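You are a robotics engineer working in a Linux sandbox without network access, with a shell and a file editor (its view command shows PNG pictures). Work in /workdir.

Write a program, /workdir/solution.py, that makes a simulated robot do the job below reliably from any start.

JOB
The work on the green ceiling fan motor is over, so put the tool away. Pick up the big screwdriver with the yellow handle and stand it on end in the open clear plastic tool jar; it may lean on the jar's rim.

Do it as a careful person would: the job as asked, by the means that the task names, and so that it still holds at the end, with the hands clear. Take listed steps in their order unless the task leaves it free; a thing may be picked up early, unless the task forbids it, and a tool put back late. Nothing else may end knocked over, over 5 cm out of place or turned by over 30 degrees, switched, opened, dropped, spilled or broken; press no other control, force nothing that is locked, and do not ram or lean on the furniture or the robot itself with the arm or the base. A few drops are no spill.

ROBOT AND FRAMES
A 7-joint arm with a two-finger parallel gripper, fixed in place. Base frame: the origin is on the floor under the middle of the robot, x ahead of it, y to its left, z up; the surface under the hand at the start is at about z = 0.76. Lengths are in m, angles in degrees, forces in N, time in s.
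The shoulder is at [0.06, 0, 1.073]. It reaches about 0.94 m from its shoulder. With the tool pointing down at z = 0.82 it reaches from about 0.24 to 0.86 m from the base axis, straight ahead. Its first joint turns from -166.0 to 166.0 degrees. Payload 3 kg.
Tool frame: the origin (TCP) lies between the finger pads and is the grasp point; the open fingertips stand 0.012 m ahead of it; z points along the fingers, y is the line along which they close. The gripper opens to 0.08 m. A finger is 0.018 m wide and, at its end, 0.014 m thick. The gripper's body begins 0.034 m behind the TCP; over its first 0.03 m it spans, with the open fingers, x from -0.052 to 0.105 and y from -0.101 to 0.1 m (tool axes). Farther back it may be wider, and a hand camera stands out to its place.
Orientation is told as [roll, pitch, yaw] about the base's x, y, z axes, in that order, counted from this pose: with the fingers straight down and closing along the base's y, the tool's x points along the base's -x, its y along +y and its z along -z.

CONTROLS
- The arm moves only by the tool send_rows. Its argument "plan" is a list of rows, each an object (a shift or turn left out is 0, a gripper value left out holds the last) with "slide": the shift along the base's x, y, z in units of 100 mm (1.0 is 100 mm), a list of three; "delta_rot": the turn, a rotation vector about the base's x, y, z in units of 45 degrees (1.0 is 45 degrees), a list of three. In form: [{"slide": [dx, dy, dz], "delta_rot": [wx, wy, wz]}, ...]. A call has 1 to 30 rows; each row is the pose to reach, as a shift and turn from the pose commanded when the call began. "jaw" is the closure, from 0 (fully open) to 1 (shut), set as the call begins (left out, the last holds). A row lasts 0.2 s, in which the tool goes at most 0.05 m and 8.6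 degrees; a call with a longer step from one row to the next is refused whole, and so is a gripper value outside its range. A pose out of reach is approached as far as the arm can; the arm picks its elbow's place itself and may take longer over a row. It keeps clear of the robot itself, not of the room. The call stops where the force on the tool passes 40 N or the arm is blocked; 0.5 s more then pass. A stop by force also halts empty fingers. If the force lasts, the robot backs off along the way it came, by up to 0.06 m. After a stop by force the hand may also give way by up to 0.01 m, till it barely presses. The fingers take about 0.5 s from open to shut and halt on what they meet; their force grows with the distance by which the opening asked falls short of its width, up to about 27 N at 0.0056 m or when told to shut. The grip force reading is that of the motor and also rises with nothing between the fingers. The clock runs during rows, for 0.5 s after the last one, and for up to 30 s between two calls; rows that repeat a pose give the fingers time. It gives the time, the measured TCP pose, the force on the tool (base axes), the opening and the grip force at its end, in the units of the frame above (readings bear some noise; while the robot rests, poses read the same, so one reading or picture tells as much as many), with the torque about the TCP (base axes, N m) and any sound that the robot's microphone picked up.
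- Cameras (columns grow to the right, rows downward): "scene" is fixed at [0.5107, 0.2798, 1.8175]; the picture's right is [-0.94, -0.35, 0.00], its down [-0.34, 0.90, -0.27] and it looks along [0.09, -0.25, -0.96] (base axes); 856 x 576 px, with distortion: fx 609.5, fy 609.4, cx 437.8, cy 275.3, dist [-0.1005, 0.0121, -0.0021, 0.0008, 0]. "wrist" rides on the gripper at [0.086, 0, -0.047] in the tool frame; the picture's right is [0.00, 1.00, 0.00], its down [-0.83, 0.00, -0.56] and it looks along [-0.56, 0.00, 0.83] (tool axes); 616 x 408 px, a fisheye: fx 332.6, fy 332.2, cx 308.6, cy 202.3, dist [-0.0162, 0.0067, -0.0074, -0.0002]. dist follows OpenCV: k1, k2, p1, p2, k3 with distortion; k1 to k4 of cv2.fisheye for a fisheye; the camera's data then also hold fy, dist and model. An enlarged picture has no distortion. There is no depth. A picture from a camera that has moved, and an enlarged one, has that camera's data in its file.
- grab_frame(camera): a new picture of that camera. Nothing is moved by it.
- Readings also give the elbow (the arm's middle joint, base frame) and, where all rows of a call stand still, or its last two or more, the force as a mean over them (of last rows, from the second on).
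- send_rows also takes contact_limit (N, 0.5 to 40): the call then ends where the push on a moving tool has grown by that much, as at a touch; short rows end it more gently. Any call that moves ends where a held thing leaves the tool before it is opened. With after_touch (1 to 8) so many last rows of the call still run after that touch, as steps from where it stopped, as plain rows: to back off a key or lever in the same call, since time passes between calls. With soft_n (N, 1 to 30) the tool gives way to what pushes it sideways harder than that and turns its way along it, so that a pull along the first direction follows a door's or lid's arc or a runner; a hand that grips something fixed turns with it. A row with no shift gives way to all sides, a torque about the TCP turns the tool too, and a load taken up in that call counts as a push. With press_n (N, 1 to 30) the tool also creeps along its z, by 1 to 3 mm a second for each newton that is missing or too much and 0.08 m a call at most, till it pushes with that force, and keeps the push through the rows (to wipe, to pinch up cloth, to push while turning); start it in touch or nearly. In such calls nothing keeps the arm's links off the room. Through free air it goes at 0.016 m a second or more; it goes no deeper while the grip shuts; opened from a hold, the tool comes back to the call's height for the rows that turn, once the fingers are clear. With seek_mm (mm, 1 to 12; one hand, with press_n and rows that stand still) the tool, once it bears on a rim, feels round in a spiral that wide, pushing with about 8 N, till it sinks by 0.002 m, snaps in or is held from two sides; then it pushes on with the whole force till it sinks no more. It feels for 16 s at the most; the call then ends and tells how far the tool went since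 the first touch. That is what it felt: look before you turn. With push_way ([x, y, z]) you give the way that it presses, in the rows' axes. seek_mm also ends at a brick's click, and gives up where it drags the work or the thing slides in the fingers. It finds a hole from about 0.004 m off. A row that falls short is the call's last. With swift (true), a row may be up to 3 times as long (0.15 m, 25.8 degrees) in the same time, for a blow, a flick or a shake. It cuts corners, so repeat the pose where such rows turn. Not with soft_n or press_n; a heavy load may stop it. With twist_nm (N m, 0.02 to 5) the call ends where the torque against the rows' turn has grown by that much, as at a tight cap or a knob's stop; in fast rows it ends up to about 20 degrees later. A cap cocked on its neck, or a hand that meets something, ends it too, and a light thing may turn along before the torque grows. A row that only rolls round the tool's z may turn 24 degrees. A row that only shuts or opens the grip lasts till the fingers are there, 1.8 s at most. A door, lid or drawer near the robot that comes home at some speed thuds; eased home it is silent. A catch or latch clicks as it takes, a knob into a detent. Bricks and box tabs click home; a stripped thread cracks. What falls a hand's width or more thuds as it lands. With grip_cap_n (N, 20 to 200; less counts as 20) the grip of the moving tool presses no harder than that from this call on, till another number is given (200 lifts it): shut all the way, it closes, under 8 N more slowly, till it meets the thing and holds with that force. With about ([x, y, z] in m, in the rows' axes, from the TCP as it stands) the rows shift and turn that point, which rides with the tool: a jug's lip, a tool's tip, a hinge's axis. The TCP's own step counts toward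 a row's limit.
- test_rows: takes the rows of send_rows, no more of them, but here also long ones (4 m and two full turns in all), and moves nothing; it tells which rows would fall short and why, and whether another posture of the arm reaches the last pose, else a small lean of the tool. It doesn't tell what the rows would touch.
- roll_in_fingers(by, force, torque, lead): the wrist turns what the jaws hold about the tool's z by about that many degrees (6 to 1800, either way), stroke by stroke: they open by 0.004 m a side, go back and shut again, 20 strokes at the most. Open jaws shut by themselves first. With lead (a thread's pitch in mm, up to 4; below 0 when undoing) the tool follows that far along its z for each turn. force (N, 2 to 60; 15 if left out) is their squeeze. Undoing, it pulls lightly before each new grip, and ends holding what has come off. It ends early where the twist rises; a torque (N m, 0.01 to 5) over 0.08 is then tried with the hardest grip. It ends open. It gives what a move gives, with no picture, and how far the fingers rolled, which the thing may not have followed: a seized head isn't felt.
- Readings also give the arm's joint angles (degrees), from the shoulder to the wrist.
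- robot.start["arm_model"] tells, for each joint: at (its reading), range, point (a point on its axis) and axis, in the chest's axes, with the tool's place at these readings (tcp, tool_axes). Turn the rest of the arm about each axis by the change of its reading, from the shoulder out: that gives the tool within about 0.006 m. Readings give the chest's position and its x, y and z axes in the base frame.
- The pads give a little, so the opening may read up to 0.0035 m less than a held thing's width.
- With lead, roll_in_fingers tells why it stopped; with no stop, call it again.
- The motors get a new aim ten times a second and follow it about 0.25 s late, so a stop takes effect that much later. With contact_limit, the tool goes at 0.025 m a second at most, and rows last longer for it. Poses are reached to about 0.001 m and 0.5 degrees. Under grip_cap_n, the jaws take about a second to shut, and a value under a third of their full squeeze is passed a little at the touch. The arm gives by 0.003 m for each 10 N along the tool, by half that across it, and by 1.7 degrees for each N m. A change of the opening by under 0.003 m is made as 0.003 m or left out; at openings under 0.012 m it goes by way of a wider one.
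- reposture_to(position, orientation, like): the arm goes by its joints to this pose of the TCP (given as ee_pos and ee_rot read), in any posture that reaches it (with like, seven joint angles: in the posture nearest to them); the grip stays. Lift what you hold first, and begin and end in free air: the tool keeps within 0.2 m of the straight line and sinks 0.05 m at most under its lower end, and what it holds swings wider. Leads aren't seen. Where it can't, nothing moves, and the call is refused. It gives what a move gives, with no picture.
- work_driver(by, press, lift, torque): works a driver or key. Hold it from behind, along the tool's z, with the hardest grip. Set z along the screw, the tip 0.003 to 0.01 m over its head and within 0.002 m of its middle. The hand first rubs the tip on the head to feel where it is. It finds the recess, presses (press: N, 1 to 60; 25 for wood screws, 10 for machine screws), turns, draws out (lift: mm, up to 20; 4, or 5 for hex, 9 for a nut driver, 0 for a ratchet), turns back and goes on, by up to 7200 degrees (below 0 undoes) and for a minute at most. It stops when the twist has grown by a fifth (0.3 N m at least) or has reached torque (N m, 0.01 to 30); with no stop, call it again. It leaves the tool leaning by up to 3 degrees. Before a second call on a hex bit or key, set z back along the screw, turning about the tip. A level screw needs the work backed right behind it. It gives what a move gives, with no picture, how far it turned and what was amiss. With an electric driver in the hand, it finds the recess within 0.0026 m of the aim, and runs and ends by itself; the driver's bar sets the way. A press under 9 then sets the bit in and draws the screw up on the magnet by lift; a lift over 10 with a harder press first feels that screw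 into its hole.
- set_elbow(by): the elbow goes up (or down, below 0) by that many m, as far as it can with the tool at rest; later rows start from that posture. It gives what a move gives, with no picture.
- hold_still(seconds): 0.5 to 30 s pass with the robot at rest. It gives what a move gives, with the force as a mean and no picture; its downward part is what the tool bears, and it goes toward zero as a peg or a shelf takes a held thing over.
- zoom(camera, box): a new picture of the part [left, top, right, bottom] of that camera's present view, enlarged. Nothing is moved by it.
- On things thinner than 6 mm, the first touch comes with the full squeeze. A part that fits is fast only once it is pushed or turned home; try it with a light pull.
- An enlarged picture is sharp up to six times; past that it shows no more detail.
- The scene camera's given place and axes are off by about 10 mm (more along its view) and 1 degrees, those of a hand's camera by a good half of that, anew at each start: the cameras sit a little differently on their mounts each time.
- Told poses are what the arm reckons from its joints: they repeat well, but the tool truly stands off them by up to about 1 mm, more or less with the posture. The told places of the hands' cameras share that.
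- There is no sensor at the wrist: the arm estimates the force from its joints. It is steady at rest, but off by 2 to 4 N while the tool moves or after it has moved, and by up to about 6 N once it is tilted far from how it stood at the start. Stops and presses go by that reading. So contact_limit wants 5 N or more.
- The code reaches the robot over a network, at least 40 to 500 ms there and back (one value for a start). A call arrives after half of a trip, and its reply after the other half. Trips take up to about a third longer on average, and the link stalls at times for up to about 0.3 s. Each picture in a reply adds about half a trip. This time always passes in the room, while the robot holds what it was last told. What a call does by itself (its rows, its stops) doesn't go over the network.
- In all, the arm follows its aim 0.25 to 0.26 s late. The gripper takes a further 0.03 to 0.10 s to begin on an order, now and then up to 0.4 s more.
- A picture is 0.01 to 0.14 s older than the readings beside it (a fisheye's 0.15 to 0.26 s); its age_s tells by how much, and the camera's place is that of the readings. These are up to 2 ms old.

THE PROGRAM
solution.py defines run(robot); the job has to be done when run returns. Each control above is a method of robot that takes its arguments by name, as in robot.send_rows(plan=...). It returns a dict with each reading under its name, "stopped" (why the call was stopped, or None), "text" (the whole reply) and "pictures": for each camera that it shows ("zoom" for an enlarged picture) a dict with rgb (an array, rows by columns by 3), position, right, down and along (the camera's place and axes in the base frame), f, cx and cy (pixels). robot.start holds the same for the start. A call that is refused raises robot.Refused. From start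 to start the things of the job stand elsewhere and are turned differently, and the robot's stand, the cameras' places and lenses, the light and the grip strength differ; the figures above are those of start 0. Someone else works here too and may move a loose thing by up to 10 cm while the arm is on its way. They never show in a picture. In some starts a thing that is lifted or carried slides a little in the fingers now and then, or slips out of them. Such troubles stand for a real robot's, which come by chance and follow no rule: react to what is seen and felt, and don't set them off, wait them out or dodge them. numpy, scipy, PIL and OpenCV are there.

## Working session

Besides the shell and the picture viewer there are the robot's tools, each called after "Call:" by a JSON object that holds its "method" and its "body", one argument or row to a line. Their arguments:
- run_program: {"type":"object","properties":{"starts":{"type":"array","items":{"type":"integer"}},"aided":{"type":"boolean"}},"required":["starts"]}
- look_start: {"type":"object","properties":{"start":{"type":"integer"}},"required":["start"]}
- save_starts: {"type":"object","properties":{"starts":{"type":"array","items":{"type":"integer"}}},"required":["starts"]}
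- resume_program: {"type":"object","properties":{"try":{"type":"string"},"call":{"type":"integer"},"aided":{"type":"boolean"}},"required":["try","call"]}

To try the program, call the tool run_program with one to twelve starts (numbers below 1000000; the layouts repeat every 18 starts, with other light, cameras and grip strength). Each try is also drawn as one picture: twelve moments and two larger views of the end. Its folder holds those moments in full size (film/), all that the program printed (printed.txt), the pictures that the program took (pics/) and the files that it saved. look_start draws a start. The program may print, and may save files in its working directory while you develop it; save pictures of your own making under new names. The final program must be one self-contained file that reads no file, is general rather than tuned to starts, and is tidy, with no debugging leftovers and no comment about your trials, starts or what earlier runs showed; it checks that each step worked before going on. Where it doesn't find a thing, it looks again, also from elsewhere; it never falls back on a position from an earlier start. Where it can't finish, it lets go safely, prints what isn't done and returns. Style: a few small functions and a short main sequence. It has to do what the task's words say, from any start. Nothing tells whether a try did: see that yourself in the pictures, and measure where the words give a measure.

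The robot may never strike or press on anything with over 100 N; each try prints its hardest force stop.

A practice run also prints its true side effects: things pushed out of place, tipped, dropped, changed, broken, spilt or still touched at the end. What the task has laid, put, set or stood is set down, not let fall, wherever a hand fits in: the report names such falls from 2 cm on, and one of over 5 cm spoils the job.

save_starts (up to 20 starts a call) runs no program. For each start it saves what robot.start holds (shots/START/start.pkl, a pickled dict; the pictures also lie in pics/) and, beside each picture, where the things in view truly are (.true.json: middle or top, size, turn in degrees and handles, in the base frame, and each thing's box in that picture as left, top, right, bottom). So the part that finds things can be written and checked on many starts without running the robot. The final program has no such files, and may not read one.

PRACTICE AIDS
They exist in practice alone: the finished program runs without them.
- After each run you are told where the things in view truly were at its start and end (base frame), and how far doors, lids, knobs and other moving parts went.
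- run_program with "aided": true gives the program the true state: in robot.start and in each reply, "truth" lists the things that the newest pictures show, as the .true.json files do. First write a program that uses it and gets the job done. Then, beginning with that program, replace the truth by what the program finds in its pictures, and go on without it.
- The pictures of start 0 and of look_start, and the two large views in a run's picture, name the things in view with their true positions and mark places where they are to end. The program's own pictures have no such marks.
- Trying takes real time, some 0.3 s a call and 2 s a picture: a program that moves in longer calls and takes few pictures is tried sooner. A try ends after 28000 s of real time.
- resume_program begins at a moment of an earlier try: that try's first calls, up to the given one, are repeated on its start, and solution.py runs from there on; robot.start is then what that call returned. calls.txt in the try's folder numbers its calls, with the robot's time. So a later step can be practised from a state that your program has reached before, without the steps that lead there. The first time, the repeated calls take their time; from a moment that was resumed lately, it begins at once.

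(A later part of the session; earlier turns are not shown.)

View /workdir/pics/a.png

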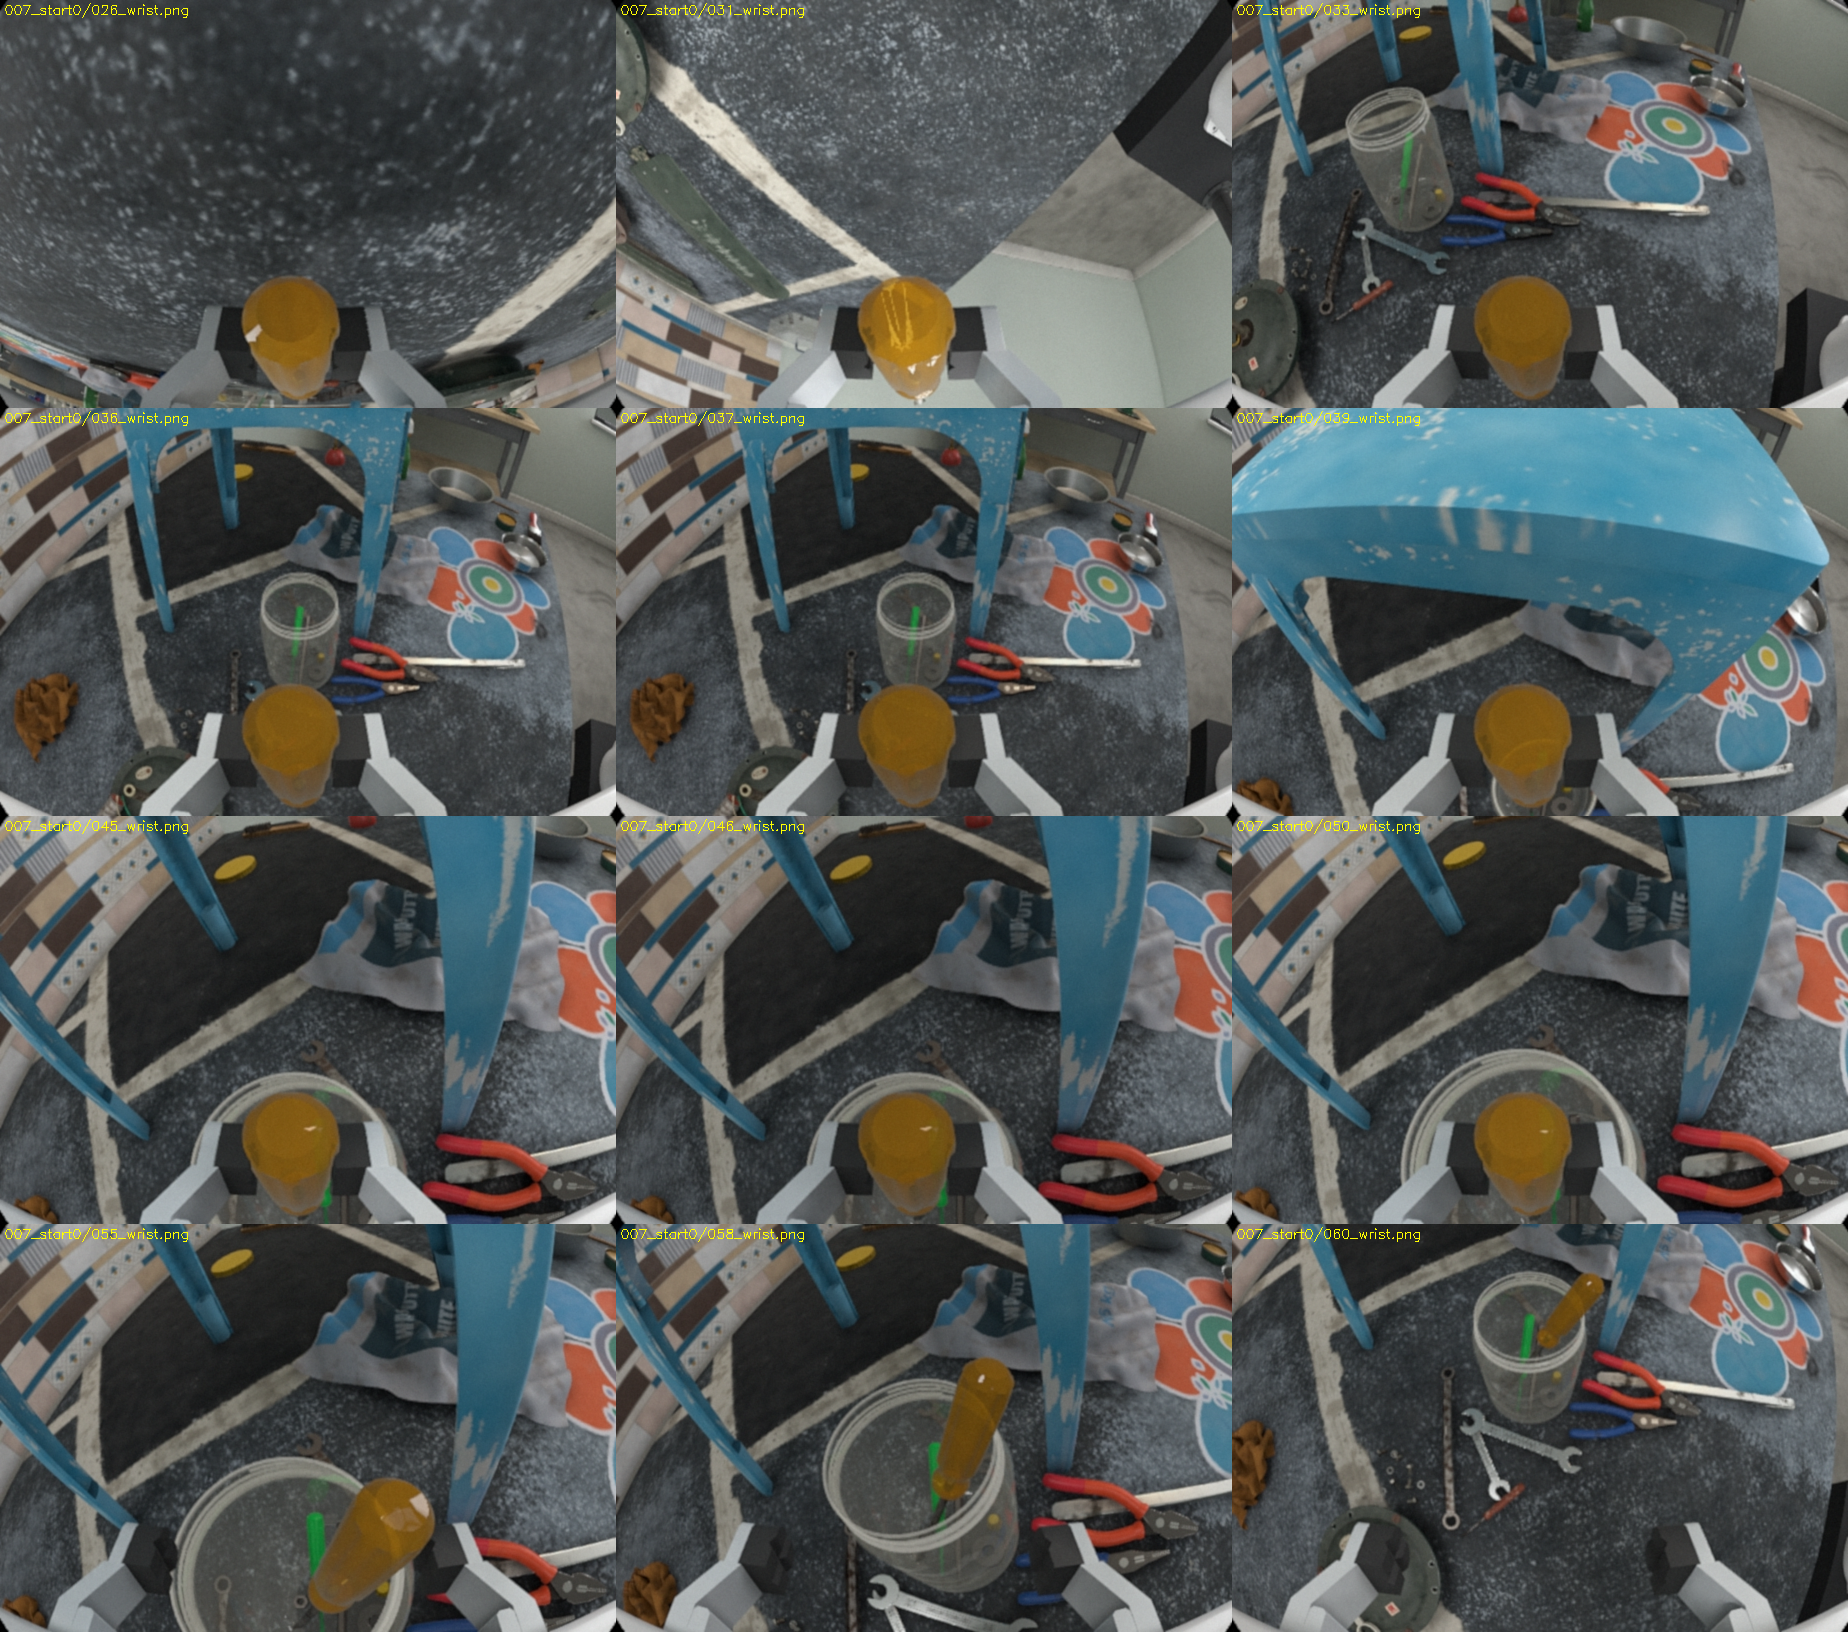

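```bash
cd /workdir && cat -n solution.py
```

```text
     1	"""Stand the yellow screwdriver, tip down, in the clear plastic jar."""
     2	import cv2
     3	import numpy as np
     4	from scipy.optimize import least_squares
     5	from scipy.spatial.transform import Rotation
     6	
     7	UP = np.array([0.0, 0.0, 1.0])
     8	SHOULDER = np.array([0.06, 0.0, 0.0])
     9	TABLE = 0.76
    10	TRAVEL_HEIGHT = TABLE + 0.25
    11	
    12	LENGTH = 0.245
    13	HANDLE_RADIUS = 0.0124
    14	# The handle's radius (second row) along its length, from the butt on (first row).
    15	PROFILE = np.array([[0, 0.008, 0.015, 0.070, 0.078, 0.083, 0.090, 0.096, 0.100],
    16	                    [0.0075, 0.0115, 0.0124, 0.0121, 0.0088, 0.0098, 0.0114, 0.0102, 0.007]])
    17	
    18	JAR_FLOOR = TABLE + 0.004
    19	RIM = TABLE + 0.18
    20	RIM_RADIUS = 0.05
    21	
    22	GRIP_FROM_BUTT = 0.026
    23	GRIP_SLANT = 16.0
    24	LEVEL_TOOL = np.array([[0.0, 0, 1], [0, -1, 0], [1, 0, 0]])
    25	
    26	
    27	class Setback(Exception):
    28	    """A step did not work out."""
    29	
    30	np.set_printoptions(suppress=True, linewidth=200)
    31	def log(*a): print('  ', *[np.round(x, 4) if isinstance(x, (np.ndarray, float)) else x for x in a])
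    32	
    33	def heading(degrees):
    34	    return np.array([np.cos(np.radians(degrees)), np.sin(np.radians(degrees)), 0.0])
    35	
    36	
    37	def bearing(point):
    38	    return np.degrees(np.arctan2(point[1], point[0] - SHOULDER[0]))
    39	
    40	
    41	def nearest_turn(angle, to):
    42	    return to + (angle - to + 180) % 360 - 180
    43	
    44	
    45	def at_height(point, z):
    46	    return np.array([point[0], point[1], z])
    47	
    48	
    49	# Arm. A pose is [x, y, z, azimuth, roll, dip]: the fingers point to the azimuth, dip below the
    50	# level (90 is straight down), and the hand is rolled about the level line along that azimuth.
    51	
    52	def tool_axes(pose):
    53	    return Rotation.from_euler("ZXY", pose[3:], degrees=True).as_matrix() @ LEVEL_TOOL
    54	
    55	
    56	def shifted(pose, by):
    57	    return np.r_[pose[:3] + by, pose[3:]]
    58	
    59	
    60	class Arm:
    61	    def __init__(self, robot):
    62	        self.robot = robot
    63	        self.reading = robot.start
    64	        self.pose = self.measured()
    65	
    66	    def measured(self):
    67	        turn = Rotation.from_euler("xyz", self.reading["ee_rot"], degrees=True).as_matrix()
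    68	        turn = turn @ np.diag([-1.0, 1, -1]) @ LEVEL_TOOL.T
    69	        pose = np.r_[self.reading["ee_pos"], Rotation.from_matrix(turn).as_euler("ZXY", degrees=True)]
    70	        pose[3] = nearest_turn(pose[3], 180 + bearing(pose) - self.reading["joint angles"][6])
    71	        return pose
    72	
    73	    def rows(self, poses):
    74	        plan, last = [], np.zeros(3)
    75	        for pose in poses:
    76	            turn = Rotation.from_matrix(tool_axes(pose) @ tool_axes(self.pose).T).as_rotvec(degrees=True)
    77	            if np.linalg.norm(turn - last) > 180:
    78	                turn *= 1 - 360 / np.linalg.norm(turn)
    79	            last = turn
    80	            plan.append({"slide": (10 * (pose[:3] - self.pose[:3])).tolist(), "delta_rot": (turn / 45).tolist()})
    81	        return plan
    82	
    83	    @staticmethod
    84	    def between(start, goal, step, turn):
    85	        count = max(np.linalg.norm(goal[:3] - start[:3]) / step, np.linalg.norm(goal[3:] - start[3:]) / turn)
    86	        return list(np.linspace(start, goal, int(count) + 2)[1:])
    87	
    88	    def reaches(self, *goals):
    89	        poses = [self.pose]
    90	        for goal in goals:
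    91	            poses += self.between(poses[-1], goal, 0.2, 45)
    92	        text = self.robot.test_rows(plan=self.rows(poses[1:]))["text"]
    93	        log('test', goals[-1], text)
    94	        return "fall short" not in text
    95	
    96	    def go(self, goal, step=0.035, **guard):
    97	        """Move straight to the goal; returns why the arm stopped early, or None."""
    98	        poses = self.between(self.pose, goal, step, 6.5)
    99	        for first in range(0, len(poses), 24):
   100	            part = poses[first:first + 24]
   101	            self.reading = self.robot.send_rows(plan=self.rows(part + part[-1:]), **guard)
   102	            now = self.measured()
   103	            short = np.linalg.norm(now[:3] - part[-1][:3]) > 0.006 or np.abs(now - part[-1]).max() > 3
   104	            log('go', self.reading['time'], part[-1], (now-part[-1]), 'w', self.reading['width'], 'F', self.reading['contact_force'], 'q', self.reading['joint angles'], self.reading['stopped'])
   105	            if self.reading["stopped"] or short:
   106	                log(self.reading['text'])
   107	                self.pose = now
   108	                return self.reading["stopped"] or "out of reach"
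   109	            self.pose = part[-1]
   110	        return None
   111	
   112	    def move(self, goal, **options):
   113	        why = self.go(goal, **options)
   114	        if why:
   115	            raise Setback(f"a move was cut short: {why}")
   116	
   117	    def rise(self):
   118	        if self.pose[2] < TRAVEL_HEIGHT:
   119	            self.move(shifted(self.pose, (TRAVEL_HEIGHT - self.pose[2]) * UP))
   120	
   121	    def jaws(self, width):
   122	        self.reading = self.robot.send_rows(plan=[{}], jaw=float(np.clip(1 - width / 0.08, 0, 1)))
   123	        log('jaws', width, self.reading['width'], self.reading['grasp_force'])
   124	
   125	    def let_go(self):
   126	        for width in (0.03, 0.042, 0.056, 0.08):
   127	            self.jaws(width)
   128	
   129	    def holds(self):
   130	        return 0.012 < self.reading["width"] < 0.03 and self.reading["grasp_force"] > 5
   131	
   132	
   133	# Cameras
   134	
   135	def axes(pic):
   136	    return np.array([pic["right"], pic["down"], pic["along"]], float)
   137	
   138	
   139	def project(pic, points):
   140	    x, y, z = np.moveaxis((points - pic["position"]) @ axes(pic).T, -1, 0)
   141	    k = pic.get("dist")
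   142	    if pic.get("model") == "fisheye":
   143	        r = np.hypot(x, y) + 1e-12
   144	        t = np.arctan2(r, z)
   145	        scale = t * np.polyval([*k[::-1], 1], t * t) / r
   146	        u, v = x * scale, y * scale
   147	    else:
   148	        u, v = x / np.maximum(z, 1e-6), y / np.maximum(z, 1e-6)
   149	        if k is not None:
   150	            r2 = u * u + v * v
   151	            radial = np.polyval([k[4], k[1], k[0], 1], np.minimum(r2, 2))
   152	            u, v = (u * radial + 2 * k[2] * u * v + k[3] * (r2 + 2 * u * u),
   153	                    v * radial + 2 * k[3] * u * v + k[2] * (r2 + 2 * v * v))
   154	    return np.stack([pic["cx"] + pic["f"] * u, pic["cy"] + pic.get("fy", pic["f"]) * v], -1)
   155	
   156	
   157	def rays(pic, pixels):
   158	    pixels = np.ascontiguousarray(pixels, float).reshape(-1, 1, 2)
   159	    lens = np.array([[pic["f"], 0, pic["cx"]], [0, pic.get("fy", pic["f"]), pic["cy"]], [0, 0, 1]])
   160	    model = cv2.fisheye if pic.get("model") == "fisheye" else cv2
   161	    flat = model.undistortPoints(pixels, lens, np.array(pic.get("dist", np.zeros(4)), float))[:, 0]
   162	    way = np.c_[flat, np.ones(len(flat))] @ axes(pic)
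   163	    return way / np.linalg.norm(way, axis=1, keepdims=True)
   164	
   165	
   166	def on_level(pic, pixels, z):
   167	    way = rays(pic, pixels)
   168	    return pic["position"] + way * (z - pic["position"][2]) / way[:, 2:]
   169	
   170	
   171	def plan_view(pic, centre, half, step, z):
   172	    """The picture redrawn as a map of the level z, and the place of each of the map's cells."""
   173	    ticks = np.arange(-half, half + step / 2, step)
   174	    x, y = np.meshgrid(centre[0] + ticks, centre[1] + ticks)
   175	    points = np.dstack([x, y, np.full_like(x, z)])
   176	    return cv2.remap(pic["rgb"], np.float32(project(pic, points)), None, cv2.INTER_LINEAR), points
   177	
   178	
   179	def log_grey(rgb):
   180	    return np.log(rgb.mean(axis=2, dtype=np.float32) + 10)
   181	
   182	
   183	def blur(image, sigma):
   184	    return cv2.GaussianBlur(np.float32(image), (0, 0), sigma)
   185	
   186	
   187	def ground_matches(one, other, step=0.002, reach=14):
   188	    """Pairs of pixels that show the same patch of the table in both pictures."""
   189	    centre = on_level(one, [one["cx"], one["cy"] - 60], TABLE)[0]
   190	    (a, points), (b, _) = (plan_view(pic, centre, 0.36, step, TABLE) for pic in (one, other))
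   191	    seen = a.any(axis=2) & b.any(axis=2)
   192	    a, b = (blur(log_grey(rgb), 1) - blur(log_grey(rgb), 5) for rgb in (a, b))
   193	    peak = lambda low, top, high: (low - high) / (2 * (low - 2 * top + high) - 1e-9)
   194	    pairs = []
   195	    for row in range(2 * reach, len(a) - 2 * reach, 16):
   196	        for col in range(2 * reach, len(a) - 2 * reach, 16):
   197	            patch, window = (np.s_[row - n:row + n + 1, col - n:col + n + 1] for n in (reach, 2 * reach))
   198	            if seen[patch].all():
   199	                match = cv2.matchTemplate(b[window], a[patch], cv2.TM_CCOEFF_NORMED)
   200	                _, best, _, (x, y) = cv2.minMaxLoc(match)
   201	                if best > 0.55 and 0 < x < 2 * reach and 0 < y < 2 * reach:
   202	                    shift = [x - reach + peak(*match[y, x - 1:x + 2]), y - reach + peak(*match[y - 1:y + 2, x]), 0]
   203	                    place = points[row, col]
   204	                    pairs.append([project(one, place), project(other, place + step * np.array(shift))])
   205	    return np.array(pairs)
   206	
   207	
   208	class Eye:
   209	    """The cameras. The hand camera's seat is corrected so that its views of the table agree."""
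   210	
   211	    def __init__(self, robot):
   212	        self.robot = robot
   213	        self.seat = np.zeros(6)
   214	        self.views = [robot.start["pictures"]["wrist"]]
   215	        self.matches = []
   216	
   217	    @staticmethod
   218	    def reseated(pic, seat):
   219	        right, down, along = Rotation.from_rotvec(seat[3:]).as_matrix() @ axes(pic)
   220	        return {**pic, "position": pic["position"] + seat[:3] @ axes(pic), "right": right, "down": down, "along": along}
   221	
   222	    def disagreement(self, seat):
   223	        gaps = [project(self.reseated(other, seat), on_level(self.reseated(one, seat), pairs[:, 0], TABLE))
   224	                - pairs[:, 1] for one, other, pairs in self.matches]
   225	        return np.concatenate([np.arcsinh(gap.ravel() / 0.5) for gap in gaps] + [seat / np.repeat([0.001, 0.003], 3)])
   226	
   227	    def learn(self, pic):
   228	        for view in self.views:
   229	            pairs = ground_matches(self.reseated(pic, self.seat), self.reseated(view, self.seat))
   230	            if len(pairs) >= 15:
   231	                self.matches.append((pic, view, pairs))
   232	        self.views.append(pic)
   233	        self.seat = least_squares(self.disagreement, self.seat, x_scale=0.005).x
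   234	        log('seat', self.seat, [len(m[2]) for m in self.matches], np.median(abs(self.disagreement(self.seat))))
   235	
   236	    def look(self, learn=False):
   237	        pic = self.robot.grab_frame(camera="wrist")["pictures"]["wrist"]
   238	        if learn and len(self.views) < 6:
   239	            self.learn(pic)
   240	        return self.reseated(pic, self.seat)
   241	
   242	    def close_up(self, pixel, half):
   243	        box = [int(v) for v in (*(pixel - half), *(pixel + half))]
   244	        return self.reseated(self.robot.zoom(camera="wrist", box=box)["pictures"]["zoom"], self.seat)
   245	
   246	    def overview(self):
   247	        return self.robot.grab_frame(camera="scene")["pictures"]["scene"]
   248	
   249	
   250	# Finding the screwdriver
   251	
   252	def yellow_outlines(pic):
   253	    hsv = cv2.cvtColor(cv2.GaussianBlur(pic["rgb"], (0, 0), 0.6), cv2.COLOR_RGB2HSV)
   254	    mask = cv2.morphologyEx(cv2.inRange(hsv, (12, 110, 40), (33, 255, 255)), cv2.MORPH_CLOSE, np.ones((3, 3), np.uint8))
   255	    outlines = [c[:, 0] for c in cv2.findContours(mask, cv2.RETR_EXTERNAL, cv2.CHAIN_APPROX_NONE)[0]]
   256	    inner = [c[((c > 1) & (c < np.array(mask.shape[::-1]) - 2)).all(axis=1)] for c in outlines]
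   257	    return [c[::1 + len(c) // 150].copy() for c in inner if len(c) > 40]
   258	
   259	
   260	def outline_misfit(pic, sight, butt, axis):
   261	    """By how many mm each line of sight passes outside a handle at this place."""
   262	    offset = pic["position"] - butt
   263	    slant = sight @ axis
   264	    depth = (slant * (offset @ axis) - sight @ offset) / np.maximum(1 - slant ** 2, 1e-3)
   265	    nearest = np.clip(offset @ axis + depth * slant, 0, PROFILE[0, -1])
   266	    depth = nearest * slant - sight @ offset
   267	    points = offset + (depth[:, None] + np.linspace(-0.04, 0.04, 81))[..., None] * sight[:, None]
   268	    along = points @ axis
   269	    across = np.linalg.norm(points - along[..., None] * axis, axis=2)
   270	    beyond = np.maximum(-along, along - PROFILE[0, -1])
   271	    return 1000 * np.maximum(across - np.interp(along, *PROFILE), beyond).min(axis=1)
   272	
   273	
   274	def fit_handle(misfit, guess):
   275	    fit = least_squares(misfit, guess, loss="soft_l1", f_scale=0.7, x_scale="jac", max_nfev=40)
   276	    return np.abs(fit.fun).mean(), fit.x
   277	
   278	
   279	def shaft_contrast(pic, butt, yaw):
   280	    """How clearly a thin bar runs on from the handle."""
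   281	    along, across = np.meshgrid(np.linspace(0.11, 0.21, 50), [-0.008, 0, 0.008])
   282	    grey, best = log_grey(pic["rgb"]), 0
   283	    for way in yaw + np.linspace(-3, 3, 13):
   284	        points = butt + along[..., None] * heading(way) + across[..., None] * heading(way + 90) - 0.002 * UP
   285	        left, middle, right = cv2.remap(grey, np.float32(project(pic, points)), None, cv2.INTER_LINEAR)
   286	        best = max(best, np.median(middle - np.maximum(left, right)), np.median(np.minimum(left, right) - middle))
   287	    return best
   288	
   289	
   290	def lying_screwdriver(pic):
   291	    """The butt's place and the heading from butt to tip, or None."""
   292	    z, found = TABLE + HANDLE_RADIUS, []
   293	    for outline in yellow_outlines(pic):
   294	        sight = rays(pic, outline)
   295	        if sight[:, 2].max() > -0.25:
   296	            continue
   297	        middle, sides, angle = cv2.minAreaRect(np.float32(1000 * on_level(pic, outline, z)[:, :2]))
   298	        if not (80 < max(sides) < 140 and 15 < min(sides) < 45):
   299	            continue
   300	        misfit = lambda v: outline_misfit(pic, sight, at_height(v, z), heading(v[2])) - np.clip(v[3], -2, 2)
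   301	        for yaw in angle + 90 * (sides[1] > sides[0]) + np.array([0, 180]):
   302	            error, v = fit_handle(misfit, [*(np.array(middle) / 1000 - 0.05 * heading(yaw)[:2]), yaw, 0.1])
   303	            shaft = shaft_contrast(pic, at_height(v, z), v[2])
   304	            log('lying?', error, shaft, v)
   305	            if error < 1.6:
   306	                found.append((error - 2 * shaft, at_height(v, z), v[2]))
   307	    return min(found, key=lambda f: f[0])[1:] if found else None
   308	
   309	
   310	def held_screwdriver(arm, eye):
   311	    """How the handle sits in the fingers: the butt's place in the tool frame, and its slant."""
   312	    if not arm.holds():
   313	        raise Setback("the screwdriver is not in the fingers")
   314	    pic, pose = eye.look(), arm.measured()
   315	    turn = tool_axes(pose)
   316	    near = project(pic, pose[:3])
   317	    outlines = [c for c in yellow_outlines(pic) if cv2.pointPolygonTest(cv2.convexHull(c), tuple(near), True) > -15]
   318	    if not outlines:
   319	        raise Setback("the handle is not seen between the fingers")
   320	    sight = rays(pic, max(outlines, key=np.ptp))
   321	    misfit = lambda v: outline_misfit(pic, sight, pose[:3] + turn @ v[:3], turn @ held_axis(v[3]))
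   322	    error, v = min((fit_handle(misfit, [*(-GRIP_FROM_BUTT * held_axis(slant)), slant])
   323	                    for slant in (0, GRIP_SLANT, 40)), key=lambda fit: fit[0])
   324	    log('held', error, v, 'from butt', -v[:3] @ held_axis(v[3]), 'tip', v[:3] + LENGTH * held_axis(v[3]))
   325	    if error > 1.5:
   326	        raise Setback("the handle's place in the fingers is unclear")
   327	    return v[:3], v[3]
   328	
   329	
   330	def held_axis(slant):
   331	    return np.array([-np.cos(np.radians(slant)), 0, np.sin(np.radians(slant))])
   332	
   333	
   334	# Finding the jar
   335	
   336	def find_mouth(pic, centre, half, step=0.002):
   337	    """The best place for the jar's bright, colourless neck ring, and how well it shows there."""
   338	    r = np.hypot(*np.mgrid[-0.07:0.0701:step, -0.07:0.0701:step])
   339	    ring, inside, outside = (np.exp(-((r - k * RIM_RADIUS) / 0.002) ** 2) for k in (1, 0.7, 1.25))
   340	    kernel = ring / ring.sum() - 0.5 * inside / inside.sum() - 0.5 * outside / outside.sum()
   341	    disc = cv2.getStructuringElement(cv2.MORPH_ELLIPSE, (int(0.026 / step) | 1,) * 2)
   342	    score = 0
   343	    for z in (RIM - 0.014, RIM - 0.007, RIM):
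   344	        rgb, points = plan_view(pic, centre, half + 0.07, step, z)
   345	        ridges = cv2.morphologyEx(blur(log_grey(rgb), 0.8), cv2.MORPH_TOPHAT, disc)
   346	        score = score + cv2.filter2D(np.minimum(ridges / 0.5, 1), -1, kernel) / 3
   347	    coloured = np.ptp(rgb, axis=2) > 0.3 * rgb.max(axis=2)
   348	    score -= 0.5 * cv2.filter2D(np.float32(coloured), -1, (r < 0.06) / (r < 0.06).sum())
   349	    score[np.abs(points - at_height(centre, RIM)).max(axis=2) > half] = -1
   350	    best = np.unravel_index(score.argmax(), score.shape)
   351	    log('mouth', points[best], score[best])
   352	    return points[best], score[best]
   353	
   354	
   355	def free_spot(pic, jar, step=0.0005):
   356	    """The emptiest place on the jar's floor, from the jar's middle."""
   357	    rgb, points = plan_view(pic, jar, 0.07, step, JAR_FLOOR + 0.004)
   358	    offsets = points - at_height(jar, JAR_FLOOR + 0.004)
   359	    radius = np.linalg.norm(offsets, axis=2)
   360	    shades = blur(np.log(rgb + 10.0), 1.5)
   361	    tint = shades - shades.mean(axis=2, keepdims=True)
   362	    odd = np.linalg.norm(tint - np.median(tint[radius < 0.052], axis=0), axis=2)
   363	    clutter = blur(np.minimum(odd / 0.05, 1), 0.009 / step)
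   364	    clutter[radius > 0.04] = np.inf
   365	    return offsets[np.unravel_index(clutter.argmin(), clutter.shape)]
   366	
   367	
   368	# The job
   369	
   370	def hub(jar, dip=90.0, z=TABLE + 0.34):
   371	    """A pose over the near part of the table, where the hand and the screwdriver can turn freely."""
   372	    return np.r_[SHOULDER + 0.5 * heading(bearing(jar) + 22) + z * UP, facing(jar, 0, z, dip)[3:]]
   373	
   374	
   375	def facing(jar, distance, z, dip):
   376	    """A pose that faces the jar from its left, the side on which the wrist lets the hand lie level."""
   377	    azimuth = 360 + bearing(jar) - 64
   378	    return np.r_[at_height(jar, z) - distance * heading(azimuth), azimuth, 0, dip]
   379	
   380	
   381	def search_poses(arm):
   382	    for way in (bearing(arm.pose), 30, 0, 55, -30):
   383	        yield np.r_[SHOULDER + 0.48 * heading(way) + (TABLE + 0.5) * UP, 300 + way, 0, 60]
   384	
   385	
   386	def spot_jar(arm, eye):
   387	    middle = SHOULDER + 0.5 * heading(0)
   388	    jar, score = find_mouth(eye.overview(), middle, 0.55)
   389	    for pose in search_poses(arm):
   390	        if score > 0.35:
   391	            return jar
   392	        arm.move(pose)
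   393	        jar, score = max((find_mouth(pic, middle, 0.55) for pic in (eye.overview(), eye.look())), key=lambda f: f[1])
   394	    raise Setback("the jar was not found")
   395	
   396	
   397	def see_jar(pic, jar):
   398	    jar, score = find_mouth(pic, jar, 0.13, step=0.001)
   399	    if score < 0.3:
   400	        raise Setback("the jar is not where it was seen")
   401	    return jar
   402	
   403	
   404	def survey_jar(arm, eye):
   405	    """Look into the jar; returns its mouth's middle and a free spot on its floor."""
   406	    jar = spot_jar(arm, eye)
   407	    arm.move(hub(jar, 60, TABLE + 0.44))
   408	    arm.move(facing(jar, 0.2, RIM + 0.18, 40))
   409	    jar = see_jar(eye.look(learn=True), jar)
   410	    for _ in range(3):
   411	        arm.move(facing(jar, 0.09, RIM + 0.1, 40))
   412	        arm.move(facing(jar, 0.045, RIM + 0.1, 40), contact_limit=8)
   413	        pic = eye.look(learn=True)
   414	        expected, jar = jar, see_jar(pic, jar)
   415	        if np.linalg.norm(jar - expected) < 0.015:
   416	            break
   417	    spot = free_spot(eye.close_up(project(pic, at_height(jar, JAR_FLOOR)), 70), jar)
   418	    log('spot', spot)
   419	    arm.move(facing(jar, 0.2, RIM + 0.16, 40))
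   420	    arm.move(hub(jar))
   421	    return jar, spot
   422	
   423	
   424	def find_screwdriver(arm, eye):
   425	    lying = lying_screwdriver(eye.look()) or lying_screwdriver(eye.overview())
   426	    for pose in search_poses(arm):
   427	        if lying:
   428	            return lying
   429	        arm.move(pose)
   430	        lying = lying_screwdriver(eye.look()) or lying_screwdriver(eye.overview())
   431	    raise Setback("the screwdriver was not found")
   432	
   433	
   434	def grip_pose(butt, yaw, from_butt, azimuth, roll, dip):
   435	    point = butt + from_butt * heading(yaw)
   436	    pose = np.r_[point, nearest_turn(azimuth, bearing(point) + 225), roll, dip]
   437	    return shifted(pose, (0.003 + 0.0005 * abs(roll)) * UP)
   438	
   439	
   440	def choose_grip(arm, butt, yaw):
   441	    """The first grip in reach: the one for standing the tool up, else one for laying it handier."""
   442	    grips = [(GRIP_FROM_BUTT, 180, 0, 90 + GRIP_SLANT)]
   443	    grips += [(0.058, turn, roll, 90) for roll in (0, 10, -10) for turn in (0, 180)]
   444	    for grip in grips:
   445	        pose = grip_pose(butt, yaw, grip[0], yaw + grip[1], *grip[2:])
   446	        if arm.reaches(shifted(pose, 0.24 * UP), pose):
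   447	            return grip
   448	    raise Setback("the screwdriver is out of reach")
   449	
   450	
   451	def close_in(arm, eye):
   452	    """Bring the open fingers round the handle; returns the grip taken."""
   453	    butt, yaw = find_screwdriver(arm, eye)
   454	    for _ in range(4):
   455	        grip = choose_grip(arm, butt, yaw)
   456	        aim = lambda: grip_pose(butt, yaw, grip[0], yaw + grip[1], *grip[2:])
   457	        for height, slack in ((0.24, 0.03), (0.08, 0.006)):
   458	            arm.move(shifted(aim(), height * UP))
   459	            before = aim()
   460	            lying = lying_screwdriver(eye.look(learn=height > 0.1))
   461	            if not lying:
   462	                break
   463	            butt, yaw = lying
   464	            if np.linalg.norm(aim()[:3] - before[:3]) > slack or abs(aim()[3] - before[3]) > 8:
   465	                break
   466	        else:
   467	            arm.move(shifted(aim(), 0.05 * UP))
   468	            arm.move(aim(), step=0.005, contact_limit=8)
   469	            return grip
   470	        arm.rise()
   471	        if not lying:
   472	            butt, yaw = find_screwdriver(arm, eye)
   473	    raise Setback("the screwdriver does not lie still")
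   474	
   475	
   476	def lay_handier(arm, grip):
   477	    """Lift the screwdriver just clear, draw it nearer and turn it out of the wrist's blind angle."""
   478	    low = arm.pose
   479	    arm.move(shifted(low, 0.012 * UP), step=0.01)
   480	    wanted = nearest_turn(low[3] - grip[1] + 180 - bearing(low), 225)
   481	    turn = np.clip(wanted, 95, 370) - wanted
   482	    pull = np.clip(np.linalg.norm(low[:2] - SHOULDER[:2]) - 0.66, 0, 0.1)
   483	    goal = shifted(low, -pull * heading(bearing(low)))
   484	    goal[3] += turn
   485	    log('relay', wanted, turn, pull)
   486	    arm.move(shifted(goal, 0.012 * UP), step=0.015)
   487	    arm.go(goal, step=0.003, contact_limit=6)
   488	    arm.let_go()
   489	    arm.rise()
   490	
   491	
   492	def pick_up(arm, eye):
   493	    for _ in range(3):
   494	        grip = close_in(arm, eye)
   495	        arm.jaws(0)
   496	        if not arm.holds():
   497	            raise Setback("the fingers missed the handle")
   498	        if grip[0] == GRIP_FROM_BUTT:
   499	            held_screwdriver(arm, eye)
   500	            arm.move(shifted(arm.pose, 0.03 * UP), step=0.01)
   501	            held_screwdriver(arm, eye)
   502	            return
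   503	        lay_handier(arm, grip)
   504	    raise Setback("no fit grip on the screwdriver")
   505	
   506	
   507	def holding_pose(jar, held, tip, over):
   508	    """The pose that puts the tip at a point, with the screwdriver leaning to pass through another."""
   509	    butt, slant = held
   510	    azimuth = facing(jar, 0, 0, 0)[3]
   511	    back = (over - tip) / np.linalg.norm(over - tip)
   512	    roll = -np.degrees(np.arctan2(back @ heading(azimuth + 90), back[2]))
   513	    pose = np.r_[tip, azimuth, roll, slant + np.degrees(np.arcsin(back @ heading(azimuth)))]
   514	    return shifted(pose, -tool_axes(pose) @ (butt + LENGTH * held_axis(slant)))
   515	
   516	
   517	def stand_in_jar(arm, eye, jar, spot):
   518	    arm.rise()
   519	    arm.move(hub(jar, arm.pose[5], TRAVEL_HEIGHT + 0.04))
   520	    held_screwdriver(arm, eye)
   521	    arm.move(hub(jar, GRIP_SLANT, TRAVEL_HEIGHT + 0.04))
   522	    held_screwdriver(arm, eye)
   523	    arm.move(facing(jar, 0.28, RIM + LENGTH, GRIP_SLANT))
   524	    seen = see_jar(eye.look(), jar)
   525	    log('jar moved', seen - jar)
   526	    if np.linalg.norm(seen - jar) > 0.008:
   527	        jar = seen
   528	    held = held_screwdriver(arm, eye)
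   529	    entry = jar + 0.025 * UP + 0.3 * spot
   530	    arm.move(holding_pose(jar, held, entry, entry + UP), step=0.025)
   531	    held = held_screwdriver(arm, eye)
   532	    arm.move(holding_pose(jar, held, entry, entry + UP))
   533	    floor = at_height(jar + spot, JAR_FLOOR)
   534	    arm.move(holding_pose(jar, held, jar - 0.07 * UP + 0.5 * spot, jar + 0.15 * UP), contact_limit=7)
   535	    arm.move(holding_pose(jar, held, floor + 0.025 * UP, jar - 0.2 * spot), contact_limit=7)
   536	    held = held_screwdriver(arm, eye)
   537	    find_mouth(eye.look(), jar, 0.06, step=0.001)
   538	    rest = holding_pose(jar, held, floor, jar - 0.3 * spot)
   539	    arm.move(shifted(rest, 0.012 * UP), contact_limit=7)
   540	    arm.go(shifted(rest, -0.012 * UP), step=0.001, contact_limit=5)
   541	    log('touch', arm.pose[2] - rest[2])
   542	    held_screwdriver(arm, eye)
   543	    arm.let_go()
   544	    eye.look()
   545	    arm.move(shifted(arm.pose, 0.02 * UP - 0.07 * heading(arm.pose[3])), step=0.01)
   546	    eye.look()
   547	    arm.move(facing(jar, 0.2, RIM + 0.16, 40))
   548	    eye.look()
   549	
   550	
   551	def run(robot):
   552	    arm, eye = Arm(robot), Eye(robot)
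   553	    try:
   554	        jar, spot = survey_jar(arm, eye)
   555	        pick_up(arm, eye)
   556	        stand_in_jar(arm, eye, jar, spot)
   557	    except Setback as why:
   558	        print("Not done:", why)
   559	        eye.look(); eye.overview()
```

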